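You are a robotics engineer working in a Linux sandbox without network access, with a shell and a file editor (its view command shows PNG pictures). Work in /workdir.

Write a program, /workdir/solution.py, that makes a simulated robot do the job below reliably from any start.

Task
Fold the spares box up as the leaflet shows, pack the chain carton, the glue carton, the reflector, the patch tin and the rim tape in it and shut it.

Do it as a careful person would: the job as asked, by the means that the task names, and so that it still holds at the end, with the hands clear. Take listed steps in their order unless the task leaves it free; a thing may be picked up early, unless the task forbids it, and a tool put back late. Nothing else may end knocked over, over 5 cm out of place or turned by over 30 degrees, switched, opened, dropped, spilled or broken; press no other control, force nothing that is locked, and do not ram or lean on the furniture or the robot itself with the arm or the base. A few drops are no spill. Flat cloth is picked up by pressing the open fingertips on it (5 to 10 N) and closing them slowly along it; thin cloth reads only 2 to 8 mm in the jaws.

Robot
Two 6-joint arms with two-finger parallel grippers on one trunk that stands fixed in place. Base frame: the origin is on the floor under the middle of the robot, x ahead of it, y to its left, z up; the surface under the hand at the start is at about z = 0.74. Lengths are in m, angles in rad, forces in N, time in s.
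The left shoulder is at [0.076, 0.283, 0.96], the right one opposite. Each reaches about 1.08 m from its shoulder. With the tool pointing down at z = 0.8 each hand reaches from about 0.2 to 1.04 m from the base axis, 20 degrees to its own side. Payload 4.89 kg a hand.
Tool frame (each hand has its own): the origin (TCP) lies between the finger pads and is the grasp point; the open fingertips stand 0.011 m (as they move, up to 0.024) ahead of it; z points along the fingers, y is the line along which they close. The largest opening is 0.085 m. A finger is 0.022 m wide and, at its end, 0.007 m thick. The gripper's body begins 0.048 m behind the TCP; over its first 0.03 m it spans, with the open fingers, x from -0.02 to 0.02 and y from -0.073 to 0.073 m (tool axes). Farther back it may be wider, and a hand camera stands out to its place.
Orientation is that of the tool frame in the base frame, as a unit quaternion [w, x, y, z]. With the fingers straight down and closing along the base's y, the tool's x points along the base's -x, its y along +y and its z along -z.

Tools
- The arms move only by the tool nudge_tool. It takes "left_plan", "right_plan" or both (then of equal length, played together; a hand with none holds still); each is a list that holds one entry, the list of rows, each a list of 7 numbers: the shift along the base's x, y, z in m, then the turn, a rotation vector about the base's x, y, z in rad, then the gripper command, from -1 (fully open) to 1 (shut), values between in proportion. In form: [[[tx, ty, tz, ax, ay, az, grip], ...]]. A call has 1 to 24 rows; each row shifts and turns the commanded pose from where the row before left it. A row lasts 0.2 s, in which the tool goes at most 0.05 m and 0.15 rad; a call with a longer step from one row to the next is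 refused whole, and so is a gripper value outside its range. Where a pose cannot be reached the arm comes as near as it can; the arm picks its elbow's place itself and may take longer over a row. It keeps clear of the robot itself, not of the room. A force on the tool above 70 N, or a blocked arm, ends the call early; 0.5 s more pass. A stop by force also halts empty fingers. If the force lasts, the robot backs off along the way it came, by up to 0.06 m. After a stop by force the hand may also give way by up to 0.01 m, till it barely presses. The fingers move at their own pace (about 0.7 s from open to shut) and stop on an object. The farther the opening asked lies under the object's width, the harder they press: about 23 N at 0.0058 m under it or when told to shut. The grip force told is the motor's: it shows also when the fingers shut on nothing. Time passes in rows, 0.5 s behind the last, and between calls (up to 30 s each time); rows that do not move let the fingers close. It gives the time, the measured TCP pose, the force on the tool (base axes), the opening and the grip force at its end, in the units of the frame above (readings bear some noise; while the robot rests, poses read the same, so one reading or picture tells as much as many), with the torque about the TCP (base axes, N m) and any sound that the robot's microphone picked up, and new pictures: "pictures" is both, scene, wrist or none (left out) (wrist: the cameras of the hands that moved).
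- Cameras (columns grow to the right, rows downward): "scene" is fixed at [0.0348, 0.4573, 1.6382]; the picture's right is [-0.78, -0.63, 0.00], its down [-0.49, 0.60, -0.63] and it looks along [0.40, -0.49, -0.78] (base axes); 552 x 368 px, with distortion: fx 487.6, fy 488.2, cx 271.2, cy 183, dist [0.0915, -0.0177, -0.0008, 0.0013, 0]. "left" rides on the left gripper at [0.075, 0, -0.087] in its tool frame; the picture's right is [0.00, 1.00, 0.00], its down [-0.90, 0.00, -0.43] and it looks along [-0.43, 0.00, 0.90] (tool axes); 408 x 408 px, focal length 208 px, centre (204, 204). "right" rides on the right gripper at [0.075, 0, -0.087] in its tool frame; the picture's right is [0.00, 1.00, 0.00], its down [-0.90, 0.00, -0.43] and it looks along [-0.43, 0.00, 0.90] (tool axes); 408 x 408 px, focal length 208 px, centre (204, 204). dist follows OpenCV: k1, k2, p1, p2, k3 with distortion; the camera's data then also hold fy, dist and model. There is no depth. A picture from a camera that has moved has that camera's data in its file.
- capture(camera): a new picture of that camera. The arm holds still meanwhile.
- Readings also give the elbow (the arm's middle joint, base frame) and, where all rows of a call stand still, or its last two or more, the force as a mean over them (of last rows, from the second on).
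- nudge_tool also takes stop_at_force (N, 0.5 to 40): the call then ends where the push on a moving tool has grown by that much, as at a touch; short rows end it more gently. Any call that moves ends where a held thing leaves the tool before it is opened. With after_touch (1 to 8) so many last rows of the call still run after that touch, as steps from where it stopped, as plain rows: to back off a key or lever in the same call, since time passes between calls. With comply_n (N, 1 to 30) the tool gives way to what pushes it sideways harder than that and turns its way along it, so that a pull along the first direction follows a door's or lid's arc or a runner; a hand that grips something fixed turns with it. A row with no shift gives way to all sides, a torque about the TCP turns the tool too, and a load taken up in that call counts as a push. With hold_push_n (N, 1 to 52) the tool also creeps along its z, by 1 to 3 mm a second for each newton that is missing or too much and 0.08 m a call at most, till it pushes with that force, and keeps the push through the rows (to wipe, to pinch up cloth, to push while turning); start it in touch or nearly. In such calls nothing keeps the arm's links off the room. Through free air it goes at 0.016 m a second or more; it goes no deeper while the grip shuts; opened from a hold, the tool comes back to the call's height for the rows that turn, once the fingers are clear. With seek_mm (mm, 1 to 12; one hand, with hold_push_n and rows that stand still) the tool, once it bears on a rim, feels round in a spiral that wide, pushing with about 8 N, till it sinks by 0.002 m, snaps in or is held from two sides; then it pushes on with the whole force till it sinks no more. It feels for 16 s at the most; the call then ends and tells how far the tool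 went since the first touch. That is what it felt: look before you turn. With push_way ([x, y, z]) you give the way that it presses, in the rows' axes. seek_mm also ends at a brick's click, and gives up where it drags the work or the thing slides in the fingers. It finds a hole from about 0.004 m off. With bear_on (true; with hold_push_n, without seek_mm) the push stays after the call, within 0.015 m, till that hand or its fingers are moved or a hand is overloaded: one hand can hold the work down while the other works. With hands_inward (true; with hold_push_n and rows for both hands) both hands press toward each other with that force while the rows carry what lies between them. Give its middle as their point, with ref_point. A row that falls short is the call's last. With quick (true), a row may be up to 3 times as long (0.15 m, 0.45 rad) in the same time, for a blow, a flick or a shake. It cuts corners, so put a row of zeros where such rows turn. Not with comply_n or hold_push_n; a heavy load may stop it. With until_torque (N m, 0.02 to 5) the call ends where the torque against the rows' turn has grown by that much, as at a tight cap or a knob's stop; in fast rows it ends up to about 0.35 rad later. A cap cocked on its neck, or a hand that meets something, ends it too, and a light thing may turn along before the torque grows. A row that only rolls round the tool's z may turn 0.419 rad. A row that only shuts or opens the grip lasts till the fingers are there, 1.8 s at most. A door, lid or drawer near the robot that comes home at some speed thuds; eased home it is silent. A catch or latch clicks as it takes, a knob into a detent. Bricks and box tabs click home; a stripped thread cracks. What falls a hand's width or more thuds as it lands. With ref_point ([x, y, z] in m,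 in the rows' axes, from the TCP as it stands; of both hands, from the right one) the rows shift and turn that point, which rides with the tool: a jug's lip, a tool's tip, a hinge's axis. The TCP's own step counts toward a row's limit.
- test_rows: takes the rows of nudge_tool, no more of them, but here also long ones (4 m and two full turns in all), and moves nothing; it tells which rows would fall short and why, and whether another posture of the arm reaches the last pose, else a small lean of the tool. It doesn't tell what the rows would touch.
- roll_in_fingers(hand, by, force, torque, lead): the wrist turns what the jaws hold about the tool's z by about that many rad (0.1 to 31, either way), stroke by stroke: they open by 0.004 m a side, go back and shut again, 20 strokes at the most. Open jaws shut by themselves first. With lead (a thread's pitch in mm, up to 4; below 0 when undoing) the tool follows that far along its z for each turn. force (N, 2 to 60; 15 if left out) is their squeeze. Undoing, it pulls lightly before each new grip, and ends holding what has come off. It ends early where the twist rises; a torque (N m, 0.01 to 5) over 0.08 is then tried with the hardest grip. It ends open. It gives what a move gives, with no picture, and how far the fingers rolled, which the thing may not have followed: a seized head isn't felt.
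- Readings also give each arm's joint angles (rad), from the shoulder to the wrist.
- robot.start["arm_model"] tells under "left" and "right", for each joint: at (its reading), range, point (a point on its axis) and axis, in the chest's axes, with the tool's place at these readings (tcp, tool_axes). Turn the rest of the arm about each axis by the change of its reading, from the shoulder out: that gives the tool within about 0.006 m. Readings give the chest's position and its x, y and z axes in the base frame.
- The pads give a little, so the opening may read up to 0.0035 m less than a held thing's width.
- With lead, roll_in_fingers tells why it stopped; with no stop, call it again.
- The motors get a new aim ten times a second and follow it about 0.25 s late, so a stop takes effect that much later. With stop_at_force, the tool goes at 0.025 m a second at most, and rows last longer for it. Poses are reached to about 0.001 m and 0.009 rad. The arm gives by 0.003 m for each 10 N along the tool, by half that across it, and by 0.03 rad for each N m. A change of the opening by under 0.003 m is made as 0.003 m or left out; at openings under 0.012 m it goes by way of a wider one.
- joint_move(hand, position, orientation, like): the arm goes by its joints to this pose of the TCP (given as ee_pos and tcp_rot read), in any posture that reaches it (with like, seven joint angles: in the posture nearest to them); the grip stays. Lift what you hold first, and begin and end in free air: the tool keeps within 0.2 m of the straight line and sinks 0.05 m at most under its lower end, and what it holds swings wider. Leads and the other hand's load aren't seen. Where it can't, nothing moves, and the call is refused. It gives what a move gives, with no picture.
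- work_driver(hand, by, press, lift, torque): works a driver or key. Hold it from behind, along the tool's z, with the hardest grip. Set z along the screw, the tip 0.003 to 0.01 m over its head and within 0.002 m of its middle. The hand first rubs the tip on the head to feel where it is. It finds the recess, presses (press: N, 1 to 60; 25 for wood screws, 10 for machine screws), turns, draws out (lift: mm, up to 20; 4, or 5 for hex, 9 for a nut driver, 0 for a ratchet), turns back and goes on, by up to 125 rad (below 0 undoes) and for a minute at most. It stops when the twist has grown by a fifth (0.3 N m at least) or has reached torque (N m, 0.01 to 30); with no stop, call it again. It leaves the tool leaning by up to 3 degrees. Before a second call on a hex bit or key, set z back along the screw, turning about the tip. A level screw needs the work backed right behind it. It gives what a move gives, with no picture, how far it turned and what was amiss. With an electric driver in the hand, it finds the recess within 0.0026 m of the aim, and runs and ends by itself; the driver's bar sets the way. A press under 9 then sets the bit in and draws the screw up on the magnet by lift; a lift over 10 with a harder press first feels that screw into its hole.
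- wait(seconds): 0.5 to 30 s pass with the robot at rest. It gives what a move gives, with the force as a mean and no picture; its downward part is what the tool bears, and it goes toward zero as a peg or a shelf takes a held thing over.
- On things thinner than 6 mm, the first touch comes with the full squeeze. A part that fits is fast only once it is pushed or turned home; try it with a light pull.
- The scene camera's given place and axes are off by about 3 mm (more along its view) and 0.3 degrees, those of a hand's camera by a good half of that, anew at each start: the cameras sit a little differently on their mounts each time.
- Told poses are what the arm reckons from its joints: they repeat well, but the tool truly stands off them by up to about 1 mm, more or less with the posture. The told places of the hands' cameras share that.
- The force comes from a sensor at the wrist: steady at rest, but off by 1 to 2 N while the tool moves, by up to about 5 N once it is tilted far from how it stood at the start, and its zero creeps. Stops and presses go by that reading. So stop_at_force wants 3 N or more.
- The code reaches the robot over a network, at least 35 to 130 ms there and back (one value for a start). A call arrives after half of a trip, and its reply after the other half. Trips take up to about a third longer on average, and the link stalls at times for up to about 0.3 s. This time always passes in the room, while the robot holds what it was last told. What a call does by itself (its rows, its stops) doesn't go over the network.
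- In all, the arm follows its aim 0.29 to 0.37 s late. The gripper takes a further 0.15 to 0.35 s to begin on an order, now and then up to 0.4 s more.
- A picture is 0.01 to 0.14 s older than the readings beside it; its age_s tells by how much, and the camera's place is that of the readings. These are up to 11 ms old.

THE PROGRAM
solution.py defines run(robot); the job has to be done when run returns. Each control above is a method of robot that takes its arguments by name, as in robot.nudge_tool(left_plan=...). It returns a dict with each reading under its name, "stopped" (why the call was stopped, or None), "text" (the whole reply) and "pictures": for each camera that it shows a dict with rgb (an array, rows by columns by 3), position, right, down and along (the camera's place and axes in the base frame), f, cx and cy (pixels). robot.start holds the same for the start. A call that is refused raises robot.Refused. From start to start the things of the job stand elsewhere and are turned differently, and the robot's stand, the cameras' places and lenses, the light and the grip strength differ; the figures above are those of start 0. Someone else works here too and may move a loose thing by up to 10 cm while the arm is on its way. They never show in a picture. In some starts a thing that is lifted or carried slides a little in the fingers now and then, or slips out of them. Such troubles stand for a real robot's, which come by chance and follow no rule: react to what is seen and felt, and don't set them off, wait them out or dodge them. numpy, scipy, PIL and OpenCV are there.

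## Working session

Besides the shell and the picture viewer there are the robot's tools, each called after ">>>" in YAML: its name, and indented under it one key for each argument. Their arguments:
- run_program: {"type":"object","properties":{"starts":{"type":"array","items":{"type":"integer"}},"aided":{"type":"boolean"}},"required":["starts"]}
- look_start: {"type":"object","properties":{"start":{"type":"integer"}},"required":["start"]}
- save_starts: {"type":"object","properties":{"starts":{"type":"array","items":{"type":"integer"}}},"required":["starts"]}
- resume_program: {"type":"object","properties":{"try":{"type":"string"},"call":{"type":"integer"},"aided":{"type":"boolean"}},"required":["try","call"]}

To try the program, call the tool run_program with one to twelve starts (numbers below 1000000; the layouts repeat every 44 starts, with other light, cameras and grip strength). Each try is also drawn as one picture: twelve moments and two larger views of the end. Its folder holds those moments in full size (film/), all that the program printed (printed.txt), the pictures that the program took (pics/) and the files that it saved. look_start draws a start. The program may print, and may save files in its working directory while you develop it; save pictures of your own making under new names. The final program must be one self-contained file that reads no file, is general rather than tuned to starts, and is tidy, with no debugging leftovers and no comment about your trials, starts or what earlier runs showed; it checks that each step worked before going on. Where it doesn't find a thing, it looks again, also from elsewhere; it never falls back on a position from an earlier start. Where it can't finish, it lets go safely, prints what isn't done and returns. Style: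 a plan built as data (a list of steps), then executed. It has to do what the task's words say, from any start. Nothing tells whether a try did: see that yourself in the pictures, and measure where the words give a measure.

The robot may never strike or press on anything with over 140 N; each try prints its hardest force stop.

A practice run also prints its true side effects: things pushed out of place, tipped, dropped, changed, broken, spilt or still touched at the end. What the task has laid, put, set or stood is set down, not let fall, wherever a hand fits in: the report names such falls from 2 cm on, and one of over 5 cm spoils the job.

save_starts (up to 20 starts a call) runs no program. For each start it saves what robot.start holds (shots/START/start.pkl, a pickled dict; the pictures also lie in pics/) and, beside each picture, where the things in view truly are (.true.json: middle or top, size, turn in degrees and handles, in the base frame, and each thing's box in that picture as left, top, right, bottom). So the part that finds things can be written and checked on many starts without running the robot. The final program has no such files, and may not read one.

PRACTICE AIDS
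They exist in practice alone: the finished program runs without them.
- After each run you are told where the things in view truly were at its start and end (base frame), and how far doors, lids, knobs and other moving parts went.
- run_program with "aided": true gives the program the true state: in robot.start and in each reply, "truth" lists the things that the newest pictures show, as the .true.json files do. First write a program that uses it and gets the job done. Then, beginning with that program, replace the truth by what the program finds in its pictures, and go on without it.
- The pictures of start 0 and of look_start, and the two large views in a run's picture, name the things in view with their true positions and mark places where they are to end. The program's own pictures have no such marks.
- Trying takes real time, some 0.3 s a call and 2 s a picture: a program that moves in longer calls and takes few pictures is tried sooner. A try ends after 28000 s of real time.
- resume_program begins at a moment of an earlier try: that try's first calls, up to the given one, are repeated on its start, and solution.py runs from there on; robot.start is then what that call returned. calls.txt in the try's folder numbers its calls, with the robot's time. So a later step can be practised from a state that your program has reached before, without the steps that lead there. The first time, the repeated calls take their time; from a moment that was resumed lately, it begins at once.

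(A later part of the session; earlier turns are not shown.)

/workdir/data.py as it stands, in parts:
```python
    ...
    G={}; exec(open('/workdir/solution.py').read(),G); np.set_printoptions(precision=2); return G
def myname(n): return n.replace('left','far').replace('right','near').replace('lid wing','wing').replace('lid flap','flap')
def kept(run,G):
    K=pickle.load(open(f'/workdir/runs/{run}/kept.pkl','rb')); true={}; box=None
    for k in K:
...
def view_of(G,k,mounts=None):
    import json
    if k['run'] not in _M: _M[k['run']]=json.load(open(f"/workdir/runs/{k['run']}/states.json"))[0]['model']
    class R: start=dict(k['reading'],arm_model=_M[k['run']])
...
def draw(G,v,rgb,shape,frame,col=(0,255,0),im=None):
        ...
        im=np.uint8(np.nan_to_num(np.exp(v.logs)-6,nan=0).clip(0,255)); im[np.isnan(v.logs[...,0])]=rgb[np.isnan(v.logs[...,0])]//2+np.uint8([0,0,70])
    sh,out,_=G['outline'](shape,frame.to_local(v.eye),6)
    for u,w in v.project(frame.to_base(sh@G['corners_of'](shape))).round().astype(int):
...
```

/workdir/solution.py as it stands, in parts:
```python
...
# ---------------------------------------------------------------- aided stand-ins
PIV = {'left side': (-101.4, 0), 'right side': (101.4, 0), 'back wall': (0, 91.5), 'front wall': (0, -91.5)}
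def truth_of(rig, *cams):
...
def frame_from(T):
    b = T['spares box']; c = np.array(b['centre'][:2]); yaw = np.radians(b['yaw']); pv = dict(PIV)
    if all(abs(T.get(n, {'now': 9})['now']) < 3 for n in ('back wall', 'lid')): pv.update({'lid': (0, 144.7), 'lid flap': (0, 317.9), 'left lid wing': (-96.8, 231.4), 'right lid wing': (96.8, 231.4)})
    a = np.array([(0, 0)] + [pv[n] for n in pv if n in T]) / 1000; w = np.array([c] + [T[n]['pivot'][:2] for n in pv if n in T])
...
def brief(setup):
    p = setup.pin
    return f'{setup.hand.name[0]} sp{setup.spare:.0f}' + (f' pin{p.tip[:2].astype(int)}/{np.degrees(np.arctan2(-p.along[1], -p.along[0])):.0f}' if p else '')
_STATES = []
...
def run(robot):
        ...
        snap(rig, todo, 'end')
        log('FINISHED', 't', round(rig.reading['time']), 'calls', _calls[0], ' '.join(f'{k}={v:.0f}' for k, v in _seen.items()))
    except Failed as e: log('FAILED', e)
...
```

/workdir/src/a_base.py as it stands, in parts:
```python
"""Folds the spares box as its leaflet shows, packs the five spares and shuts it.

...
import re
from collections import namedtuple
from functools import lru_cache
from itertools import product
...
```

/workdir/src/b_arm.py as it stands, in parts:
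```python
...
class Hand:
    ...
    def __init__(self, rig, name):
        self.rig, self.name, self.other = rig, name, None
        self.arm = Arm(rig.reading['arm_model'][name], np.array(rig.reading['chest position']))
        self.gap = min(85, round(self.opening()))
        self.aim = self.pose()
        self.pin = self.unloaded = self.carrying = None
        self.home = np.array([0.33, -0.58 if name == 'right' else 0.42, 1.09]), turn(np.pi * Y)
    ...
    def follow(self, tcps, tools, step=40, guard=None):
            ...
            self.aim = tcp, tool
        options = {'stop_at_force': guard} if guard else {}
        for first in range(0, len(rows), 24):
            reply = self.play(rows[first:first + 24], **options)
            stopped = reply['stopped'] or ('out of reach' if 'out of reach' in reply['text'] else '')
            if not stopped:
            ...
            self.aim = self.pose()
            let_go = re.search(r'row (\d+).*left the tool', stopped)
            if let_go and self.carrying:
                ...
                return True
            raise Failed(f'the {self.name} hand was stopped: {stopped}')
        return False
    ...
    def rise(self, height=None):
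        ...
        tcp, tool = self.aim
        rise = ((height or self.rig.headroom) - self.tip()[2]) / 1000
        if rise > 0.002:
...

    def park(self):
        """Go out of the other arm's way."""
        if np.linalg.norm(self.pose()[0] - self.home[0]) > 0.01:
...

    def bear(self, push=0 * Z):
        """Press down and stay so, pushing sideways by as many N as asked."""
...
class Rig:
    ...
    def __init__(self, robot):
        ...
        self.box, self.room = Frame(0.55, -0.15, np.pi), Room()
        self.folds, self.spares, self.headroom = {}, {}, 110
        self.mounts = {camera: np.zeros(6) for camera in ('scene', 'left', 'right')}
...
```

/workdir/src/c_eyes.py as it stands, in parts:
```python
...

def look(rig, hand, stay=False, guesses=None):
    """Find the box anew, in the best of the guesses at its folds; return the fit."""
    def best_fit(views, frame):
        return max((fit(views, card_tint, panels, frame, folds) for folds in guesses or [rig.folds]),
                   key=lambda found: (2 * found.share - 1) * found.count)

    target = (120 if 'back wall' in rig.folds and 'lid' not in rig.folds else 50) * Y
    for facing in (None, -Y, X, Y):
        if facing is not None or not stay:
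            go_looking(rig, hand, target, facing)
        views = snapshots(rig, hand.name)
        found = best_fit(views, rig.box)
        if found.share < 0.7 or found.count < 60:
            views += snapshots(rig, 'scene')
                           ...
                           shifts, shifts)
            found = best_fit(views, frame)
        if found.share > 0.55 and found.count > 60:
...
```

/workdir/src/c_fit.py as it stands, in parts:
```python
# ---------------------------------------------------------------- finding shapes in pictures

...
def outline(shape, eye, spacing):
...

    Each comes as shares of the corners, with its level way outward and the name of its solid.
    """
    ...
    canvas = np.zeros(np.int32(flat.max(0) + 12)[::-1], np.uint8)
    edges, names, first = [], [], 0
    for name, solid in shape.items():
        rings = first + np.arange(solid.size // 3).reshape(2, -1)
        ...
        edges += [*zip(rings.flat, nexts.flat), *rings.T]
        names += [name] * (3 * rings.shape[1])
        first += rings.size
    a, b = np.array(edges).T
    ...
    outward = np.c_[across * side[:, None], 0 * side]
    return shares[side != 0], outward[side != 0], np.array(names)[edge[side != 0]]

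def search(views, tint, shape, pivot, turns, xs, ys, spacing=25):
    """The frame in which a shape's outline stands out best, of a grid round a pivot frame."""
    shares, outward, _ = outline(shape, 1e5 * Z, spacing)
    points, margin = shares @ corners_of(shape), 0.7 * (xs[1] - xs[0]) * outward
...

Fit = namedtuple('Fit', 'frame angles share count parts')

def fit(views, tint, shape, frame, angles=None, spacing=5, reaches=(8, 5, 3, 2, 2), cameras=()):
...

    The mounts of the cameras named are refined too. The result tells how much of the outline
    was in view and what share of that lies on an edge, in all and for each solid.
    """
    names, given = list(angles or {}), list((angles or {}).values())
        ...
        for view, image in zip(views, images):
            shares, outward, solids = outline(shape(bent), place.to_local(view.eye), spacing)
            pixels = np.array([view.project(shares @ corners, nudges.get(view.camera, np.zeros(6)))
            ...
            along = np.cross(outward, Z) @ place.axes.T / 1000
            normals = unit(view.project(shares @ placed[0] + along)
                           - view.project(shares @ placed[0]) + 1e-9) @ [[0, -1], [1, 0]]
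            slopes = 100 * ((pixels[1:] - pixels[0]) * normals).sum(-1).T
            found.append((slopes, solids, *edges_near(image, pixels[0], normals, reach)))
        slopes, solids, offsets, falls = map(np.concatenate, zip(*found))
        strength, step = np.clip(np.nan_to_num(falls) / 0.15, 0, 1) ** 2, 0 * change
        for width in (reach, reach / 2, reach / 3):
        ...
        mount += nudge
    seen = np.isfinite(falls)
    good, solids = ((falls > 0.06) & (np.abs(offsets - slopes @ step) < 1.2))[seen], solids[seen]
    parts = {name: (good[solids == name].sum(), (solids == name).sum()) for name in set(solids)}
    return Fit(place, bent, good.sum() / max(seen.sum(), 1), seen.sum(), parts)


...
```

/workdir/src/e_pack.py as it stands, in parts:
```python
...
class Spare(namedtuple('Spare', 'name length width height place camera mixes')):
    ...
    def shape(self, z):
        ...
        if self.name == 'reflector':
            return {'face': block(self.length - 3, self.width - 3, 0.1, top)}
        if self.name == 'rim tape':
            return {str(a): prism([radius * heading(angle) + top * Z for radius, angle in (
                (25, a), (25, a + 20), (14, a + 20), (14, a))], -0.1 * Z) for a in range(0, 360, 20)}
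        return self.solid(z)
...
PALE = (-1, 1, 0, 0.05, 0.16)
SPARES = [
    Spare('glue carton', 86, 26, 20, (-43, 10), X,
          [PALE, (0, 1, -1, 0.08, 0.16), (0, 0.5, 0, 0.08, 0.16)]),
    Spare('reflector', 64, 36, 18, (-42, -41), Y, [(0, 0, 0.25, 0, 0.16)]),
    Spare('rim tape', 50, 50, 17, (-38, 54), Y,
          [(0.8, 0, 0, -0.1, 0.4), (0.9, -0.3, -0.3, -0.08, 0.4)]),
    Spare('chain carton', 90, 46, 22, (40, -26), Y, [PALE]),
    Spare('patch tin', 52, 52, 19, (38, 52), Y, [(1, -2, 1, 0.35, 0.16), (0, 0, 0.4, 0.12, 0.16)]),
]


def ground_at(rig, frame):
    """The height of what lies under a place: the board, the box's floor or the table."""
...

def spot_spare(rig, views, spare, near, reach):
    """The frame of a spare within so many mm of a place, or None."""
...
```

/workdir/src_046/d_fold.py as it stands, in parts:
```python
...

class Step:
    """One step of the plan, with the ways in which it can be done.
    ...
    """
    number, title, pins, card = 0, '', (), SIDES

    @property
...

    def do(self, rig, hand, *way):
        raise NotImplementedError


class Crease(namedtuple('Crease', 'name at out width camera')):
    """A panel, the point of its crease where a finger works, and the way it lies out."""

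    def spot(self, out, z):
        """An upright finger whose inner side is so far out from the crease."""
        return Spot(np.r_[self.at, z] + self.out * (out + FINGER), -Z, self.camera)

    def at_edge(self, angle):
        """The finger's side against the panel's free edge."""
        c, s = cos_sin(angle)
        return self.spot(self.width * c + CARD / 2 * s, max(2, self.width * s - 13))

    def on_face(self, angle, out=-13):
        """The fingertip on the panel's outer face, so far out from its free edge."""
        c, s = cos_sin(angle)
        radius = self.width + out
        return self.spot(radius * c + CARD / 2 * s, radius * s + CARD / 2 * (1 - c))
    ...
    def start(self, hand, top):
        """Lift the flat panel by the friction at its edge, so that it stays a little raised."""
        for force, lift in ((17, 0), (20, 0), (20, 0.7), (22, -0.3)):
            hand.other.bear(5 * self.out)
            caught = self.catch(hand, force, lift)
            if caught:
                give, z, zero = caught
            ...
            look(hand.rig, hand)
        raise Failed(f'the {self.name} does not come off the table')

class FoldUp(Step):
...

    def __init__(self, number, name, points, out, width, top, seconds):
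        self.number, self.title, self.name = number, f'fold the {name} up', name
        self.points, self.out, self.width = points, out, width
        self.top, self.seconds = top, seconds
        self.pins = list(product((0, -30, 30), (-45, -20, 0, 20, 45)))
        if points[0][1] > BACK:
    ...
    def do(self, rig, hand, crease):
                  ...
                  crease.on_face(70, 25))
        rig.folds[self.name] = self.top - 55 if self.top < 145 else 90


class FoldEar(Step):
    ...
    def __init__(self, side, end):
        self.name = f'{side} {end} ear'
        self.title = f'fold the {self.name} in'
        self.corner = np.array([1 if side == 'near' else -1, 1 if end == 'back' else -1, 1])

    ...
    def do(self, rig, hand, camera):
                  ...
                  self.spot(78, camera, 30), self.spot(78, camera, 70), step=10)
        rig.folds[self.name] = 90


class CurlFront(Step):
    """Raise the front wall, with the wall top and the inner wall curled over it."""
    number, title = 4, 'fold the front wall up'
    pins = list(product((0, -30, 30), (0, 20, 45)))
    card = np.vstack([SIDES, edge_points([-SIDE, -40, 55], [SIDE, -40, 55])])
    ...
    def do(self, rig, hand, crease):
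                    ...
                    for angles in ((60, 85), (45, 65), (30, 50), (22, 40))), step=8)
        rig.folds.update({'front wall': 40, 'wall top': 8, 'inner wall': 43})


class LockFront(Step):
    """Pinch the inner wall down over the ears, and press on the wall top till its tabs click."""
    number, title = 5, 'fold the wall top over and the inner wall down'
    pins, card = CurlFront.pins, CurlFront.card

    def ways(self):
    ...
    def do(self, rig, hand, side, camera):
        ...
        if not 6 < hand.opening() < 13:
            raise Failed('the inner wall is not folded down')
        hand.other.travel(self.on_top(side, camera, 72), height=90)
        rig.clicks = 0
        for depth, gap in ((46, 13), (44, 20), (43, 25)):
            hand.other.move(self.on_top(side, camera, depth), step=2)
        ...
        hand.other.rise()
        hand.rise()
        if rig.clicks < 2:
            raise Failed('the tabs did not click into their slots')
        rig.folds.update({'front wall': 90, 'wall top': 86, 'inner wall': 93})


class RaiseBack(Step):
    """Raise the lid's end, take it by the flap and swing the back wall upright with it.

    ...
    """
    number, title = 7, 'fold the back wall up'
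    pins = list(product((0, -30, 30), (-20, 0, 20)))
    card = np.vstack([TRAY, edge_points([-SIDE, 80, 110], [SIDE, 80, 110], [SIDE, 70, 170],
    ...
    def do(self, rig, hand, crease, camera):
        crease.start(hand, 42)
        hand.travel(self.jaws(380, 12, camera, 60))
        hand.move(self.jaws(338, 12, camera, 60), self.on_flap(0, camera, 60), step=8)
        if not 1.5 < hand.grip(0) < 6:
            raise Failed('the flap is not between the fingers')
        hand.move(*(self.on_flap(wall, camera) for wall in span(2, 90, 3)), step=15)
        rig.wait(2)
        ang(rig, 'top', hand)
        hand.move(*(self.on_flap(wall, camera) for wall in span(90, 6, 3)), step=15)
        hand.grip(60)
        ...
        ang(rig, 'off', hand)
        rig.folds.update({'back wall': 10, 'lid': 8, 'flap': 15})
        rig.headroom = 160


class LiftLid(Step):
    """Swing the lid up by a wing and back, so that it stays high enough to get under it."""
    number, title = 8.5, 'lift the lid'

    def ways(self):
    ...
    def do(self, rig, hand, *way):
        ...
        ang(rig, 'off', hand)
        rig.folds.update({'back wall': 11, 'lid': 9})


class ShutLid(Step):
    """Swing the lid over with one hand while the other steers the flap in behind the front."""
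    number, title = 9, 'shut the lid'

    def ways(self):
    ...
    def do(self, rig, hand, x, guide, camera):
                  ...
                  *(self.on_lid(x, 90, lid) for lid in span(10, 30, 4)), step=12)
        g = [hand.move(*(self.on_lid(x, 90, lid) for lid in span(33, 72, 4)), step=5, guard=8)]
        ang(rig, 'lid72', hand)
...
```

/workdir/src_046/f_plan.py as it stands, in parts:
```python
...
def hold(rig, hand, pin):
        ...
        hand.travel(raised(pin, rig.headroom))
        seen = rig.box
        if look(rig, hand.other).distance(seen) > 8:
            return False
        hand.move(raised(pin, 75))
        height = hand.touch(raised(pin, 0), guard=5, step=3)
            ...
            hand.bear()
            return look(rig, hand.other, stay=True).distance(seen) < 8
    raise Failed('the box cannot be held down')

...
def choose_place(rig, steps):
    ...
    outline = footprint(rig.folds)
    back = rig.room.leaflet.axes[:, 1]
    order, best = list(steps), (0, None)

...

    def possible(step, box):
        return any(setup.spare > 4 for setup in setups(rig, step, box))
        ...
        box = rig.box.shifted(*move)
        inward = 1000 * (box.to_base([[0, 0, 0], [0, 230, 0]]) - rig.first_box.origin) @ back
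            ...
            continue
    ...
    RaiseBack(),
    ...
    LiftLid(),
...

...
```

```bash
cd /workdir && python3 - <<'E'
import re
def sub(f,a,b,n=1):
    s=open(f).read(); assert s.count(a)>=1,(f,a); open(f,'w').write(s.replace(a,b) if n==0 else s.replace(a,b,n))
# ---- fit: tolerance grows for near things
sub('src/c_fit.py','''            normals = unit(view.project(shares @ placed[0] + along)
                           - view.project(shares @ placed[0]) + 1e-9) @ [[0, -1], [1, 0]]
            slopes = 100 * ((pixels[1:] - pixels[0]) * normals).sum(-1).T
            found.append((slopes, solids, *edges_near(image, pixels[0], normals, reach)))
        slopes, solids, offsets, falls = map(np.concatenate, zip(*found))
''','''            mm = view.project(shares @ placed[0] + along) - view.project(shares @ placed[0]) + 1e-9
            normals = unit(mm) @ [[0, -1], [1, 0]]
            slopes = 100 * ((pixels[1:] - pixels[0]) * normals).sum(-1).T
            found.append((slopes, 0.8 + 0.7 * np.linalg.norm(mm, axis=1),
                          *edges_near(image, pixels[0], normals, reach)))
        slopes, leeway, offsets, falls = map(np.concatenate, zip(*found))
''')
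sub('src/c_fit.py','''    seen = np.isfinite(falls)
    good, solids = ((falls > 0.06) & (np.abs(offsets - slopes @ step) < 1.2))[seen], solids[seen]
    parts = {name: (good[solids == name].sum(), (solids == name).sum()) for name in set(solids)}
    return Fit(place, bent, good.sum() / max(seen.sum(), 1), seen.sum(), parts)
''','''    count = np.isfinite(falls).sum()
    good = (falls > 0.06) & (np.abs(offsets - slopes @ step) < leeway)
    return Fit(place, bent, good.sum() / max(count, 1), count)
''')
sub('src/c_fit.py',"'frame angles share count parts'","'frame angles share count'")
sub('src/c_fit.py','''    The mounts of the cameras named are refined too. The result tells how much of the outline
    was in view and what share of that lies on an edge, in all and for each solid.
''','''    The mounts of the cameras named are refined too. The result tells how many points of the
    outline were in view and what share of them lies on an edge.
''')
sub('src/c_fit.py',"shares, outward, solids = outline(","shares, outward = outline(")
sub('src/c_fit.py',"shares, outward, _ = outline(","shares, outward = outline(")
sub('src/c_fit.py',"Each comes as shares of the corners, with its level way outward and the name of its solid.","Each comes as shares of the corners, with its level way outward.")
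sub('src/c_fit.py','''    edges, names, first = [], [], 0
    for name, solid in shape.items():''','''    edges, first = [], 0
    for solid in shape.values():''')
sub('src/c_fit.py',"        names += [name] * (3 * rings.shape[1])\n","")
sub('src/c_fit.py',"outward[side != 0], np.array(names)[edge[side != 0]]","outward[side != 0]")
sub('data.py',"sh,out,_=","sh,out=")
# ---- eyes
sub('src/c_eyes.py','''    def best_fit(views, frame):
        return max((fit(views, card_tint, panels, frame, folds) for folds in guesses or [rig.folds]),
                   key=lambda found: (2 * found.share - 1) * found.count)

    target = (120 if 'back wall' in rig.folds and 'lid' not in rig.folds else 50) * Y
    for facing in (None, -Y, X, Y):
        if facing is not None or not stay:
            go_looking(rig, hand, target, facing)
        views = snapshots(rig, hand.name)
        found = best_fit(views, rig.box)
''','''    guesses = guesses or [rig.folds]
    for facing in (None, -Y, X, Y):
        if facing is not None or not stay:
            go_looking(rig, hand, (100 if rig.locked else 40) * Y, facing)
        views = snapshots(rig, hand.name)
        found = fit_box(rig, views, rig.box, guesses)
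''')
sub('src/c_eyes.py',"found = best_fit(views, frame)","found = fit_box(rig, views, frame, guesses)")
sub('src/c_eyes.py','''def look(rig''','''def fit_box(rig, views, frame, guesses):
    """The best fit of the box near a frame, from several guesses at its folds."""
    fits = []
    for folds in guesses:
        loose = {name: angle for name, angle in folds.items() if name not in rig.locked}
        found = fit(views, card_tint, lambda angles: panels({**folds, **angles}), frame, loose)
        fits.append(found._replace(angles={**folds, **found.angles}))
    return max(fits, key=lambda found: (2 * found.share - 1) * found.count)


def look(rig''')
sub('src/c_eyes.py','"""Find the box anew, in the best of the guesses at its folds; return the fit."""','"""Find the box anew, from other sides if need be; return the fit."""')
# ---- arm
sub('src/b_arm.py',"self.folds, self.spares, self.headroom = {}, {}, 110","self.folds, self.locked, self.spares, self.headroom = {}, set(), {}, 110")
sub('src/b_arm.py',"raise Failed(f'the {self.name} hand was stopped","raise Missed(f'the {self.name} hand was stopped")
sub('src/b_arm.py','''    def bear(self''','''    def let_go(self):
        """Set down what the hand carries, open it if it grips anything, and lift it clear."""
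        self.aim = tcp, tool = self.pose()
        gripping, carrying, self.carrying = self.opening() > self.gap + 1.4, self.carrying, None
        if gripping and carrying:
            self.follow([tcp - self.tip()[2] / 1000 * Z], [tool], step=2, guard=4)
        if gripping:
            self.grip(min(85, round(self.opening()) + (8 if carrying else 22)))
        self.rise()

    def bear(self''')
sub('src/b_arm.py','''    def park(self):
        """Park both''','''    def let_go(self):
        """Free both hands, the one that holds the box last."""
        for hand in sorted(self.hands, key=lambda hand: hand.pin is not None):
            with suppress(Failed):
                hand.let_go()

    def park(self):
        """Park both''')
sub('src/a_base.py',"from collections import namedtuple\n","from collections import Counter, namedtuple\nfrom contextlib import suppress\n")
# ---- folding
f='src/d_fold.py'; s=open(f).read()
s=re.sub(r"(?m)^ *(log|note|ang)\(.*\n","",s); open(f,'w').write(s)
sub(f,'''    number, title, pins, card = 0, '', (), SIDES
''','''    number, title, name, folds, pins, card = 0, '', '', {}, (), SIDES
''')
sub(f,'''    def do(self, rig, hand, *way):
        raise NotImplementedError
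''','''    def do(self, rig, hand, *way):
        raise NotImplementedError

    def guesses(self, rig):
        """The box's folds if this step has worked, and if it has only worked in part."""
        return [{**rig.folds, **{name: share * angle + (1 - share) * rig.folds.get(name, 0)
                                 for name, angle in self.folds.items()}}
                for share in (1, 0.6, 0.3, 0)]

    def worked(self, folds):
        return folds[self.name] > self.folds[self.name] - 18

    def check(self, rig, hand):
        """Look whether the box has its new shape, else note how far it has come."""
        seen = look(rig, hand, guesses=self.guesses(rig)).angles
        if not self.worked(seen):
            rig.folds.update({name: seen[name] for name in self.folds})
            raise Missed(f'the {self.name} is not folded far enough')
        rig.folds.update(self.folds)
''')
sub(f,'''        """Lift the flat panel by the friction at its edge, so that it stays a little raised."""
''','''        """Lift the flat panel by the friction at its edge, so that it stays a little raised."""
        if hand.rig.folds.get(self.name, 0) > 17:
            hand.travel(self.outside(2.5))
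            return
''')
sub(f,"raise Failed(f'the {self.name} does not come off","raise Missed(f'the {self.name} does not come off")
sub(f,'''    def __init__(self, number, name, points, out, width, top, seconds):
        self.number, self.title, self.name = number, f'fold the {name} up', name
        self.points, self.out, self.width = points, out, width
        self.top, self.seconds = top, seconds
''','''    def __init__(self, number, name, points, out, width, top, seconds, rest=90):
        self.number, self.title, self.name = number, f'fold the {name} up', name
        self.points, self.out, self.width = points, out, width
        self.top, self.seconds, self.folds = top, seconds, {name: rest}
        if name.endswith('side'):
            self.folds.update({name.replace('side', f'{end} ear'): -35 for end in ('back', 'front')})
''')
sub(f,"        rig.folds[self.name] = self.top - 55 if self.top < 145 else 90\n","")
sub(f,"        rig.folds[self.name] = 90\n","")
sub(f,'''        self.title = f'fold the {self.name} in'
''','''        self.title, self.folds = f'fold the {self.name} in', {self.name: 91, f'{side} side': 87}
''')
sub(f,'''    number, title = 4, 'fold the front wall up'
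''','''    number, title, name = 4, 'fold the front wall up', 'front wall'
    folds = {'front wall': 42, 'wall top': 6, 'inner wall': 46}
''')
sub(f,"        rig.folds.update({'front wall': 40, 'wall top': 8, 'inner wall': 43})\n","")
sub(f,'''    number, title = 5, 'fold the wall top over and the inner wall down'
''','''    number, title = 5, 'fold the wall top over and the inner wall down'
    folds = {'near side': 89, 'far side': 89, 'front wall': 91, 'wall top': 86, 'inner wall': 94}
''')
sub(f,"raise Failed('the inner wall is not folded down')","raise Missed('the inner wall is not folded down')")
sub(f,'''        hand.rise()
        if rig.clicks < 2:
            raise Failed('the tabs did not click into their slots')
        rig.folds.update({'front wall': 90, 'wall top': 86, 'inner wall': 93})
''','''        hand.rise()

    def check(self, rig, hand):
        rig.folds.update(self.folds)
        if rig.clicks < 2:
            raise Missed('the tabs did not click into their slots')
        rig.locked = set(rig.folds)
''')
sub(f,"        rig.clicks = 0\n","")
sub(f,'''    number, title = 7, 'fold the back wall up'
''','''    number, title, name = 7, 'fold the back wall up', 'back wall'
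    folds = {'back wall': 11, 'lid': 9, 'flap': 9}
''')
sub(f,'''        if not 1.5 < hand.grip(0) < 6:
            raise Failed('the flap is not between the fingers')
        hand.move(*(self.on_flap(wall, camera) for wall in span(2, 90, 3)), step=15)
        rig.wait(2)
''','''        hand.grip(0)
        check_pinch(hand, 'flap')
        hand.move(*(self.on_flap(wall, camera) for wall in span(2, 90, 3)), step=15)
        rig.wait(2)
        check_pinch(hand, 'flap')
''')
sub(f,'''        rig.folds.update({'back wall': 10, 'lid': 8, 'flap': 15})
        rig.headroom = 160
''','')
sub(f,'''        crease.start(hand, 42)
''','''        rig.headroom = self.headroom
        crease.start(hand, 42)
''')
sub(f,'''    number, title = 8.5, 'lift the lid'
''','''    number, title, name = 8.5, 'lift the lid', 'lid'
    folds = {'back wall': 14, 'lid': 7}
''')
sub(f,'''        if not 1.5 < hand.grip(0) < 6:
            raise Failed('the wing is not between the fingers')
        hand.move(*(self.on_wing(*way, angle) for angle in span(3, 88, 4)), step=12)
        rig.wait(2)
''','''        hand.grip(0)
        check_pinch(hand, 'wing')
        hand.move(*(self.on_wing(*way, angle) for angle in span(3, 88, 4)), step=12)
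        rig.wait(2)
        check_pinch(hand, 'wing')
''')
sub(f,"        rig.folds.update({'back wall': 11, 'lid': 9})\n",'''
    def worked(self, folds):
        return folds['back wall'] + folds['lid'] > 10
''')
sub(f,'''    number, title = 9, 'shut the lid'
''','''    number, title, name = 9, 'shut the lid', 'lid'
    folds = {'back wall': 90, 'lid': 90}
''')
s=open(f).read(); s=s[:s.index("        g = [hand.move(*(self.on_lid(x, 90, lid) for lid in span(33")]+'''        if hand.move(*(self.on_lid(x, 90, lid) for lid in span(33, 72, 4)), step=5, guard=10):
            raise Missed('the wings do not go in')
        hand.other.move(self.at_flap(guide, -110, camera))
        hand.other.move(*(self.at_flap(guide, y, camera) for y in (-105, -92, -80)), step=4)
        if hand.move(self.on_lid(x, 90, 78), step=3, guard=10):
            raise Missed('the flap does not go in')
        hand.other.move(self.at_flap(guide, -150, camera))
        hand.move(self.on_lid(x, 90, 86), self.on_lid(x, 90, 91), step=3, guard=10)
        rig.wait(5)
        hand.move(self.on_lid(x, 90, 86), step=2)
        hand.other.park()

    def guesses(self, rig):
        return [{**rig.folds, 'back wall': wall, 'lid': lid}
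                for wall, lid in ((90, 90), (90, 82), (88, 73), (82, 60), (65, 40), (14, 7))]

    def worked(self, folds):
        return folds['back wall'] + folds['lid'] > 174
'''
s=s.replace('''class Step:''','''def check_pinch(hand, name):
    if not 1.5 < hand.opening() < 6:
        raise Missed(f'the {name} is not between the fingers')


class Step:''',1)
open(f,'w').write(s)
# ---- packing
f='src/e_pack.py'
sub(f,"block(self.length - 3, self.width - 3, 0.1, top)","block(self.length - 6, self.width - 6, 0.1, top)")
sub(f,"(14, a + 20), (14, a)","(16, a + 20), (16, a)")
s=open(f).read(); a=s.index("SPARES = ["); b=s.index("def ground_at")
s=s[:a]+'''SPARES = [
    Spare('chain carton', 90, 46, 22, (40, -26), Y, [PALE]),
    Spare('glue carton', 86, 26, 20, (-43, 10), X,
          [PALE, (0, 1, -1, 0.08, 0.16), (0, 0.5, 0, 0.08, 0.16)]),
    Spare('reflector', 64, 36, 18, (-42, -41), Y, [(0, 0, 0.25, 0, 0.16)]),
    Spare('patch tin', 52, 52, 19, (38, 52), Y, [(1, -2, 1, 0.35, 0.16), (0, 0, 0.4, 0.12, 0.16)]),
    Spare('rim tape', 50, 50, 17, (-38, 54), Y,
          [(0.8, 0, 0, -0.1, 0.4), (0.9, -0.3, -0.3, -0.08, 0.4)]),
]


'''+s[b:s.index("def spot_spare")]+'''def others(rig, spare):
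    """The other spares whose places are known, as solids with their frames."""
    return [(other.solid(ground_at(rig, rig.spares[other.name])), rig.spares[other.name])
            for other in SPARES if other is not spare and other.name in rig.spares]


def sight(rig, view, spare, near, reach):
    """Note where a spare lies if the view shows it within so many mm of a place."""
    view = deepcopy(view)
    for solid, frame in others(rig, spare):
        view.hide(solid, frame)
    turns = [0] if spare.is_round else span(-90, 90, 6)
    for shifts in (span(-reach, reach, 4), span(-8, 8, 4)):
        near = locate([view], spare.sought(rig, ground_at(rig, near)), near, turns, shifts, shifts)
        if not near:
            return False
    rig.spares[spare.name] = near
    return True


def find_spares(rig, hand, spares, near):
    """Find spares round a place, from several sides if need be."""
    for facing, reach in ((None, 160), (Y, 160), (-Y, 320), (X, 320)):
        go_looking(rig, hand, rig.box.to_local(near.origin), facing)
        view, = snapshots(rig, hand.name)
        spares = [spare for spare in spares if not sight(rig, view, spare, near, reach)]
        if not spares:
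            return
    raise Failed(f'the {spares[0].name} is nowhere to be seen')


class Pack(Step):
    """Take a spare from where it lies and set it down at its place in the box."""
    CARRY = 80

    def __init__(self, number, spare):
        self.number, self.title, self.spare = number, f'pack the {spare.name}', spare

    def ways(self):
        return [(self.spare.camera,), (-self.spare.camera,)]

    def spots(self, camera):
        return [upright(*self.spare.place, z, camera, self.spare.width) for z in (CARD + 4, 160)]

    def suits(self, rig, hand):
        return self.grasp(rig, hand) is not None

    def grasp(self, rig, hand):
        """The roomiest grasp of the spare, in its own frame, or None."""
        spare, frame = self.spare, rig.spares[self.spare.name]
        spots = [upright(0, 0, ground_at(rig, frame) + 4, heading(angle), spare.width + slack)
                 for slack in (18, 10) for angle in range(0, 360, 30 if spare.is_round else 180)]
        spheres, room = hand.fits(spots, frame, board=False)
        room = np.minimum(room, hand.fits([raised(spot, 100) for spot in spots], frame)[1])
        rims = [place.to_base(edge_points(*ring, ring[0])[:, :3])
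                for solid, place in others(rig, spare) for _, ring in solid.values()]
        rims = np.vstack([*rims, rig.box.to_base(TRAY[:, :3])])
        fingers = clearance(spheres, np.c_[rims, np.zeros(len(rims))]) + 4
        merit = np.minimum(room, 30) + 4 * np.minimum(fingers, 10) + [spot.gap for spot in spots]
        usable = np.minimum(room, fingers) > 0
        return spots[np.where(usable, merit, -np.inf).argmax()] if usable.any() else None

    def on_spare(self, rig, grasp):
        """A grasp in the box's frame, so high that the fingertips end there once shut."""
        frame = rig.spares[self.spare.name]
        growth = 1000 * (tip_length(self.spare.width) - tip_length(grasp.gap))
        return grasp._replace(tip=rig.box.to_local(frame.to_base(grasp.tip + growth * Z)),
                              camera=frame.axes @ grasp.camera @ rig.box.axes)

    def check_held(self, hand):
        if not -7 < hand.opening() - self.spare.width < 8:
            raise Missed(f'the {self.spare.name} is not between the fingers')

    def pick(self, rig, hand):
        """Take the spare, after a last look from just above; return where it was taken."""
        spare, grasp = self.spare, self.grasp(rig, hand)
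        hover = raised(self.on_spare(rig, grasp), 100)
        hand.travel(hover)
        if not sight(rig, *snapshots(rig, hand.name), spare, rig.spares[spare.name], 12):
            raise Missed(f'the {spare.name} is not where it was')
        spot = self.on_spare(rig, grasp)
        if spot.camera @ hover.camera < 0.9:
            raise Missed(f'the {spare.name} has been turned')
        hand.move(raised(spot, 65))
        if hand.move(spot, step=5, guard=7):
            raise Missed(f'the fingers do not get round the {spare.name}')
        hand.grip(spare.width - 12)
        self.check_held(hand)
        hand.carrying = spare.name
        return spot._replace(gap=hand.gap, tip=hand.tip())

    def lower(self, hand, spot):
        """Feel down with the spare until it rests; tell whether it has got as low as a spot."""
        z = spot.tip[2]
        hand.move(raised(spot, self.CARRY))
        height = (hand.touch(raised(spot, z + 25), guard=6, step=5)
                  or hand.touch(raised(spot, z - 6), step=2))
        self.check_held(hand)
        return height is None or height < z + 11

    def carry(self, rig, hand, camera):
        """Bring the spare to its place; put it back if something is in its way there."""
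        origin = self.pick(rig, hand)
        place = self.spots(camera)[0]._replace(gap=hand.gap)
        hand.travel(raised(place, self.CARRY), height=self.CARRY)
        self.check_held(hand)
        thought = rig.box
        if not has_moved(rig, hand, stay=True):
            rig.box = thought
        hand.travel(raised(place, self.CARRY), height=self.CARRY)
        if not self.lower(hand, place):
            hand.travel(raised(origin, self.CARRY), height=self.CARRY)
            self.lower(hand, origin)
            raise Missed(f'the {self.spare.name} does not go down to the floor')

    def do(self, rig, hand, camera):
        try:
            self.carry(rig, hand, camera)
        except Missed:
            near = rig.box.shifted(*hand.tip()[:2])
            hand.let_go()
            find_spares(rig, hand, [self.spare], near)
            look(rig, hand)
            raise
        hand.carrying = None
        hand.grip(self.spare.width + 7)
        hand.rise(110)

    def check(self, rig, hand):
        """The spare was felt to rest on the floor; it must have stayed behind there."""
        if abs(hand.opening() - hand.gap) > 2.5:
            raise Missed(f'the {self.spare.name} has not been let go')
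        turned = 90 * (self.spare.camera @ Y)
        rig.spares[self.spare.name] = rig.box.shifted(*self.spare.place, turned)
'''
open(f,'w').write(s)
sub('src/a_base.py',"from contextlib import suppress\n","from contextlib import suppress\nfrom copy import deepcopy\n")
# ---- plan
f='src/f_plan.py'
sub(f,'''        seen = rig.box
        if look(rig, hand.other).distance(seen) > 8:
            return False
''','''        if has_moved(rig, hand.other):
            return False
''')
sub(f,'''            return look(rig, hand.other, stay=True).distance(seen) < 8
''','''            if pin.tip[1] > BACK + WALL:
                rig.folds.update({'back wall': 0, 'lid': 0})
            return not has_moved(rig, hand.other, stay=True)
''')
sub(f,'''    seen = rig.box
    if look(rig, hand).distance(seen) > 8:
''','''    if has_moved(rig, hand):
''')
sub(f,'''    back = rig.room.leaflet.axes[:, 1]
''','')
sub(f,'''    def possible(step, box):''','''    def support(box):
        """By how many mm the floor and the lid's middle lie well within the table's edge."""
        points = [[SIDE, FRONT, 0], [SIDE, BACK, 0], [50, 230, 0], [10, 360, 0]]
        return rig.room.table.to_local(box.to_base(points))[:, 0].min() - 10

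    def possible(step, box):''')
sub(f,'''        inward = 1000 * (box.to_base([[0, 0, 0], [0, 230, 0]]) - rig.first_box.origin) @ back
        if inward[0] < -65 or inward[1] < -95 or room_at(box) < 6 or min(
''','''        if support(box) < min(0, support(rig.box)) or room_at(box) < 6 or min(
''')
sub(f,"    *map(Pack, SPARES),\n","    *(Pack(7.1 + index / 10, spare) for index, spare in enumerate(SPARES)),\n")
sub(f,"top=125, seconds=4)","top=125, seconds=4,\n           rest=70)")
s=open(f).read(); s=s[:s.index('def run(robot)')]+'''def carry_out(rig, todo):
    """Do the steps and strike each off once it is checked; try a missed one again."""
    misses = Counter()
    while todo:
        step = todo[0]
        try:
            step, setup = prepare(rig, todo)
            step.do(rig, setup.hand, *setup.way)
            step.check(rig, setup.hand)
            todo.remove(step)
        except Missed as miss:
            misses[step] += 1
            if misses[step] > 4:
                raise
            print(f'Trying again, as {miss}.')
            rig.let_go()


def run(robot):
    rig, todo = Rig(robot), list(PLAN)
    try:
        survey(rig)
        find_spares(rig, rig.left, sorted(SPARES, key=lambda spare: -spare.width), rig.room.board)
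        carry_out(rig, todo)
        print('The box is folded, packed and shut.')
    except Failed as failure:
        rig.let_go()
        print(f'Stopped, as {failure}. Not done:', '; '.join(step.title for step in todo))
'''
open(f,'w').write(s)
E
cat > src/z_dev.py <<'E'


# ================================================================ dev overlay
import json, pickle, traceback, time as _time
_LOG = open('log.txt', 'w'); _KEPT = []; _STATES = []; _ERR = []; _calls = [0]; _step = ['survey']; _seen = {}; _T = {}; _RIG = []
np.set_printoptions(precision=1, suppress=True, linewidth=200)
def log(*a): _LOG.write(' '.join(str(x) for x in a) + '\n'); _LOG.flush()
_print = print
def print(*a): _print(*a); log('PRINT', *a)
PIV = {'left side': (-101.4, 0), 'right side': (101.4, 0), 'back wall': (0, 91.5), 'front wall': (0, -91.5)}
def frame_from(T):
    b = T['spares box']; c = np.array(b['centre'][:2]); yaw = np.radians(b['yaw']); pv = dict(PIV)
    if all(abs(T.get(n, {'now': 9})['now']) < 3 for n in ('back wall', 'lid')): pv.update({'lid': (0, 144.7), 'lid flap': (0, 317.9), 'left lid wing': (-96.8, 231.4), 'right lid wing': (96.8, 231.4)})
    a = np.array([(0, 0)] + [pv[n] for n in pv if n in T]) / 1000; w = np.array([c] + [T[n]['pivot'][:2] for n in pv if n in T])
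    z = (((w - w.mean(0)) @ [1, 1j]) * np.conj((a - a.mean(0)) @ [1, 1j])).sum() + 0.003 * np.exp(1j * yaw); y = np.angle(z) % (2 * np.pi)
    return Frame(*(w.mean(0) - turn(y * Z)[:2, :2] @ a.mean(0)), y)
def short(n): return ''.join(w[0] for w in n.replace('left', 'far').replace('right', 'near').replace('lid wing', 'wing').replace('lid flap', 'flap').replace('far wing', 'far W').replace('near wing', 'near W').split())
def angles(T):
    out = []
    for n, t in T.items():
        if 'now' in t and abs(t['now'] - _seen.get(short(n), 0)) > 2.5: out.append(f"{short(n)}={t['now']:.0f}"); _seen[short(n)] = t['now']
    return ' '.join(out)
_call = Rig.call
def _logged(self, control, **a):
    r = _call(self, control, **a); _calls[0] += 1
    if control == 'capture':
        T = {t['name'].replace('spares box ', ''): t for t in r.get('truth', []) or []}
        _T.clear(); _T.update(T)
        _KEPT.append(dict(step=_step[0], call=_calls[0], hand=a['camera'], T=T, folds=dict(self.folds), locked=set(self.locked), est=self.box.place.tolist(), reading={k: v for k, v in self.reading.items() if k not in ('pictures', 'truth', 'arm_model')}))
    for l in r['text'].splitlines():
        if l.startswith('heard') or 'out of reach' in l: log('   !', _calls[0], l[:120])
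    if r['stopped'] and ('stop_at_force' not in a or 'left the tool' in r['stopped']): log('   ! stop', _calls[0], r['stopped'][:110])
    return r
Rig.call = _logged
def _err(f, b, period=360): return np.r_[b.to_local(f.origin)[:2], (np.degrees(f.place[2] - b.place[2]) + period / 2) % period - period / 2]
_look = look
def look(rig, hand, stay=False, guesses=None):
    c = _calls[0]; n = len(_KEPT); r = _look(rig, hand, stay, guesses); T = next((k['T'] for k in _KEPT[n:][::-1] if 'spares box' in k['T']), None)
    e = _err(r.frame, frame_from(T)) if T else np.zeros(3); _ERR.append([*e, r.share]); a = angles(T) if T else ''
    odd = np.abs(e[:2]).max() > 2.5 or r.share < 0.75 or len(_KEPT) > n + 1
    if guesses:
        names = [s for s in PLAN if s.title == _step[0]][0].folds
        log('  seen', ' '.join(f'{short(k)}={r.angles[k]:.0f}' for k in names if k in r.angles and r.angles[k] > 0), '| true', a)
    elif a: log('  true', a)
    if odd: log('  ?look', hand.name[0], _calls[0], e, f'{r.share:.2f}/{r.count} pics {len(_KEPT) - n}')
    return r
_fit = fit; _last = [None]
def fit(*a, **k): _last[0] = _fit(*a, **k); return _last[0]
_locate = locate
def locate(views, sought, *grid):
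    r = _locate(views, sought, *grid); f = _last[0]
    if not r or sought.name in ('blank', 'table', 'leaflet', 'board'): log('  locate', _calls[0], sought.name, 'ok' if r else 'NO', f'{f.share:.2f}/{f.count}', (f.frame.place * [1000, 1000, 180 / np.pi]).round())
    return r
_sight = sight
def sight(rig, view, spare, near, reach):
    r = _sight(rig, view, spare, near, reach); t = _T.get(spare.name)
    if r and t:
        e = _err(rig.spares[spare.name], Frame(*t['centre'][:2], np.radians(t['yaw'])), 1e-3 if spare.is_round else 180)
        if reach < 50 or np.abs(e).max() > 4: log('  sight', _calls[0], spare.name, e, f'{_last[0].share:.2f}')
    return r
_lower = Pack.lower
def lower(self, hand, spot):
    r = _lower(self, hand, spot); log('  set', round(hand.opening(), 1), round(hand.tip()[2], 1)); return r
Pack.lower = lower
_slide = slide
def slide(rig, box, hand, grip):
    log('  slide', hand.name[0], rig.box.to_local(box.origin).round(0)[:2], round(np.degrees(box.place[2] - rig.box.place[2]))); _slide(rig, box, hand, grip)
_catch = Crease.catch
def catch(self, hand, force, lift):
    r = _catch(self, hand, force, lift)
    if not r or force != 17: log('  catch', _calls[0], force, lift, r and np.round(r[:2], 1))
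    return r
Crease.catch = catch
def brief(setup):
    p = setup.pin
    return f'{setup.hand.name[0]} sp{setup.spare:.0f}' + (f' pin{p.tip[:2].astype(int)}/{np.degrees(np.arctan2(-p.along[1], -p.along[0])):.0f}' if p else '')
def snap(rig, todo, tag):
    fr = lambda f: f and f.place.tolist()
    _STATES.append(dict(tag=tag, call=_calls[0], todo=[s.title for s in todo], box=fr(rig.box), table=fr(rig.room.table), leaflet=fr(rig.room.leaflet), board=fr(rig.room.board),
        folds={k: float(v) for k, v in rig.folds.items()}, locked=list(rig.locked), headroom=rig.headroom, model=_MODEL[0], spares={k: fr(v) for k, v in rig.spares.items()}, mounts={k: v.tolist() for k, v in rig.mounts.items()},
        hands=[dict(gap=h.gap, pin=h.pin and [np.asarray(v).tolist() for v in h.pin], unloaded=None if h.unloaded is None else h.unloaded.tolist()) for h in rig.hands]))
def restore(rig, S):
    _calls[0] = S['call']; rig.box, rig.room.table, rig.room.leaflet, rig.room.board = (S[k] and Frame(*S[k]) for k in ('box', 'table', 'leaflet', 'board'))
    rig.folds, rig.headroom, rig.locked = dict(S['folds']), S['headroom'], set(S['locked']); rig.spares = {k: Frame(*v) for k, v in S['spares'].items()}; rig.mounts = {k: np.array(v) for k, v in S['mounts'].items()}
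    for h, d in zip(rig.hands, S['hands']):
        h.gap = d['gap']; h.unloaded = d['unloaded'] and np.array(d['unloaded']); h.pin = d['pin'] and Spot(*map(np.array, d['pin'][:3]), d['pin'][3])
_prepare = prepare
def prepare(rig, todo):
    _step[0] = todo[0].title; c0 = _calls[0]; snap(rig, todo, 'pre ' + todo[0].title)
    if todo[0].number > globals().get('LAST', 99): raise Failed('LAST')
    step, setup = _prepare(rig, todo); _step[0] = step.title; snap(rig, todo, 'do ' + step.title)
    log('>', step.title.replace('fold the ', ''), brief(setup), 'calls', c0, _calls[0]); return step, setup
_MODEL = [None]; _run = run; _Rig = Rig.__init__
def _init(self, robot): _Rig(self, robot); _RIG.append(self)
Rig.__init__ = _init
def run(robot):
    global PLAN
    if 'STATE' in globals(): robot.start.setdefault('arm_model', STATE['model'])
    _MODEL[0] = json.loads(json.dumps(robot.start['arm_model'], default=lambda a: np.asarray(a).tolist()))
    try:
        if 'STATE' in globals():
            rig = Rig(robot); restore(rig, STATE); todo = [s for s in PLAN if s.title in STATE['todo']]
            try: carry_out(rig, resume(rig, todo) if 'resume' in globals() else todo); print('The box is done.')
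            except Failed as e: rig.let_go(); print('Stopped', e)
        else: _run(robot)
    except Exception: log(traceback.format_exc()[-700:])
    rig = _RIG[0]; snap(rig, [], 'end'); E = np.array(_ERR or [[0] * 4])
    log('END t', round(rig.reading['time']), 'calls', _calls[0], 'look mean', E[:, :3].mean(0), 'sd', E[:, :3].std(0), ' '.join(f'{k}={v:.0f}' for k, v in _seen.items()))
    pickle.dump(_KEPT, open('kept.pkl', 'wb')); json.dump(_STATES, open('states.json', 'w'))
E
sh mk.sh && python3 -m pyflakes solution.py 2>/dev/null | head; cat > tmp/w6.py <<'E'
import sys,time,json; sys.path.insert(0,'/workdir')
from data import *
G=program(); globals().update({k:G[k] for k in 'Frame fit card_tint panels span Y X Z PLAN'.split()})
for run in ('046_start19','046_start0','046_start10'):
    K=kept(run,G); mounts={c:np.zeros(6) for c in('scene','left','right')}
    fit([view_of(G,k,mounts) for k in K[1:5]],card_tint,panels,K[1]['box'],cameras=('left','right'))
    class rig: folds={}; locked=set()
    done=[]; out=[]; before={}; last=None
    for i,k in enumerate(K[5:],5):
        # nominal folds from the truth of which steps are done
        t=k['true']
        for st in PLAN:
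            if st.folds and st not in done and (st.name or 'inner wall') in t and t[st.name or 'inner wall']>st.folds[st.name or 'inner wall']-12 and (st.number<7 or (st.number==7 and t.get('flap',0)>5) or (st.number==8 and t[st.name]>60) or (st.number==8.5 and t.get('flap',0)>60 and t['back wall']>8)):
                before=dict(rig.folds); last=st; done.append(st); rig.folds={**rig.folds,**st.folds}
                if st.number==5: rig.locked=set(rig.folds)
        if t.get('back wall',0)<3 and 'lid' in rig.folds: rig.folds.update({'back wall':0,'lid':0})
        if k['hand']=='scene' or not k['fresh']: continue
        v=view_of(G,k,mounts); carry=k['step'].startswith('pack') and v.eye[2]<1
        if (v.eye[2]<1.08 and not carry) or v.axes[2,2]>-0.8 or (k['step'].startswith('pack') and np.linalg.norm(k['box'].to_local(v.eye)[:2])>160): continue
        class old: folds=before
        gs=last.guesses(old) if last and last.name else [rig.folds]
        if last and last.name: gs=[{**g,**{n:rig.folds[n] for n in('back wall','lid') if n in rig.folds and last.number==8}} for g in gs]
        if last and last.number==7 and rig.folds['lid']==0: gs=[rig.folds]
        t0=time.time(); r=G['fit_box'](rig,[v],k['box'].shifted(2,-2,0.5),gs); e=G['_err'](r.frame,k['box'])
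        out.append(f"{i}{'c' if carry else ''}:{e[0]:.1f},{e[1]:.1f} {100*r.share:.0f}"+(f" {G['short'](last.name)}{r.angles[last.name]:.0f}/{t[last.name]:.0f}" if last and last.name else ''))
    print(run,'; '.join(out),round(time.time()-t0,1))
E
python3 tmp/w6.py
```

```text
046_start19 5:2.1,-0.8 96; 6:1.9,-1.1 98; 8:0.9,-2.1 94 ns91/92; 9:0.4,-2.0 94 ns89/90; 10:0.5,0.1 94 ns88/90; 11:0.3,0.1 93 ns87/90; 14:-0.4,-0.9 85 fbe91/92; 15:-0.6,-0.9 86 fbe91/92; 17:0.3,-2.0 92 ffe91/91; 18:-0.2,-2.1 91 ffe91/91; 20:-0.8,-1.1 80 nbe3/91; 21:-0.8,-1.3 81 nbe91/91; 23:-0.4,-1.2 90 nfe91/90; 24:-0.2,-1.3 93 nfe91/90; 31:0.9,-3.7 93; 32:1.9,-2.5 90; 33:1.3,0.7 90; 34:1.3,0.4 92; 38c:1.8,-2.6 98 bw11/11; 41c:-3.3,-1.8 78 bw11/11; 44c:-0.4,-6.6 61 bw4/11; 47c:1.1,-2.1 81 bw7/11; 50c:-1.6,-6.4 60 bw16/11; 51:-2.4,-1.4 88 bw11/11; 52:-2.0,-1.3 91 bw1/-0; 54:2.4,-1.5 95 fW96/92; 55:2.6,-1.3 96 fW95/92; 58:2.1,-3.4 94 f70/71 0.2
046_start0 5:0.3,-0.8 96; 6:0.1,-0.9 95; 8:0.3,-0.9 96 ns93/93; 9:0.0,-1.2 98 ns90/90; 10:0.1,-1.2 93 ns86/90; 11:0.0,-1.5 95 ns86/90; 13:-0.0,-0.9 98 fs93/92; 14:-0.1,-1.1 98 fs93/92; 18:0.6,-0.5 98 nbe91/91; 19:0.0,-1.0 97 nbe41/91; 20:-0.1,-0.8 96 nbe91/91; 21:-0.1,-0.8 98 nbe91/91; 23:0.9,-0.9 97 nfe2/91; 24:0.4,-0.9 96 nfe2/91; 26:-0.0,-1.3 95 fw44/42; 27:-0.2,-1.5 93 fw44/42; 35:0.8,-0.2 95; 36:0.9,-0.1 98; 40c:0.2,-1.8 97 bw11/11; 43c:-1.7,-0.4 81 bw3/11; 46c:2.0,-2.2 65 bw5/11; 49c:-0.6,-0.9 73 bw11/11; 52c:-0.9,-2.4 62 bw7/11; 53:0.4,-0.4 92 bw10/11; 54:-0.1,0.0 98 bw-0/-0; 56:0.2,-2.7 99 f26/70; 57:0.2,-2.4 96 f27/70; 58:1.0,-2.1 94 f70/70; 59:1.1,-1.9 95 f70/70; 61:0.7,-2.5 93 fW27/91; 62:0.4,-2.4 93 fW90/91 0.1
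046_start10 5:1.8,2.0 95; 6:1.9,2.1 95; 8:2.2,1.7 94 ns89/93; 9:2.4,1.6 99 ns92/93; 11:0.5,2.1 94 fs95/93; 12:0.2,2.1 94 fs95/93; 14:1.4,1.6 93 fbe42/91; 15:1.5,1.8 98 fbe91/91; 17:2.4,1.7 96 nfe41/92; 18:2.3,1.7 95 nfe41/92; 20:2.4,1.3 97 ffe91/92; 21:2.3,0.1 98 ffe-35/92; 22:2.6,0.3 99 ffe91/92; 23:2.7,0.2 98 ffe-35/92 0.2
```

```bash
cd /workdir && python3 - <<'E'
def sub(f,a,b,n=1):
    s=open(f).read(); assert s.count(a)>=1,(f,a); open(f,'w').write(s.replace(a,b) if n==0 else s.replace(a,b,n))
sub('src/c_eyes.py','''    return max(fits, key=lambda found: (2 * found.share - 1) * found.count)''','''    return max(fits, key=lambda found: (2 * found.share - 1) * found.count + 14 * (found is fits[0]))''')
sub('src/c_eyes.py','''"""The best fit of the box near a frame, from several guesses at its folds."""''','''"""The best fit of the box near a frame, from guesses at its folds, the likeliest first."""''')
sub('src/e_pack.py','''        thought = rig.box
        if not has_moved(rig, hand, stay=True):
            rig.box = thought
        hand.travel(raised(place, self.CARRY), height=self.CARRY)
''','''        seen = fit(snapshots(rig, hand.name), card_tint, panels, rig.box, rig.folds)
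        if seen.share < 0.7 or seen.frame.distance(rig.box) > 13:
            look(rig, hand)
            hand.travel(raised(place, self.CARRY), height=self.CARRY)
''')
s=open('tmp/w6.py').read()
s=s.replace('''        out.append(f"{i}''','''        nxt=next((st for st in PLAN if st.title==k['step'] and st not in done and st.name and st.number not in(7,8.5)),None)
        if nxt: r2=G['fit_box'](rig,[v],k['box'].shifted(2,-2,0.5),nxt.guesses(rig)); neg.append(f"{G['short'](nxt.name)}{r2.angles[nxt.name]:.0f}")
        if last and last.name and not last.worked(r.angles): out.append(f"{i}''').replace("done=[]; out=[]","neg=[]; done=[]; out=[]").replace("print(run,'; '.join(out),round(time.time()-t0,1))","print(run,'false alarms:','; '.join(out),'\\n   not done:',*neg)")
open('tmp/w6.py','w').write(s)
E
sh mk.sh; python3 tmp/w6.py
```

```text
046_start19 false alarms:  
   not done: ns0 ns1 fs-1 fs-0 fs0 fs1 ffe-33 ffe-33 nbe-35 nbe-35 nfe91 nfe91 fw4 fw4 fW1 fW21 nW5 nW4
046_start0 false alarms:  
   not done: ns0 ns1 fs2 fs-0 fs1 fs2 fbe-34 fbe-34 nfe-37 nfe91 nfe-38 nfe-38 fw0 fw1 fW90 fW91 fW1 fW-0 fW2 fW0 nW10 nW4
046_start10 false alarms: 14:1.4,1.6 93 fbe42/91; 23:2.7,0.2 98 ffe-35/92 
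   not done: ns1 ns1 fs2 fs2 fbe-37 fbe-37 ffe-37 ffe-37 ffe-37 ffe-37 nbe-37 nbe-37 nbe-37 nbe-37
```

```bash
cd /workdir && cat > tmp/w7.py <<'E'
exec(open('/workdir/tmp/w6.py').read().split("for run in")[0])
K=kept('046_start10',G); mounts={c:np.zeros(6) for c in('scene','left','right')}; tiles=[]
fit([view_of(G,k,mounts) for k in K[1:5]],card_tint,panels,K[1]['box'],cameras=('left','right'))
for i,n,a in ((14,'far back ear',41),(23,'far front ear',-35)):
    k=K[i]; v=view_of(G,k,mounts)
    for f in (k['true'],{**k['true'],n:a}):
        r=fit([v],card_tint,panels,k['box'],{m:x for m,x in f.items() if abs(x)>3}); print(round(r.share,2),r.count); tiles.append(draw(G,v,k['pic']['rgb'],panels(r.angles),r.frame)[:330,30:380])
sheet(tiles,4)
E
python3 tmp/w7.py
```

```text
0.93 442
0.93 438
0.98 378
0.99 442
```

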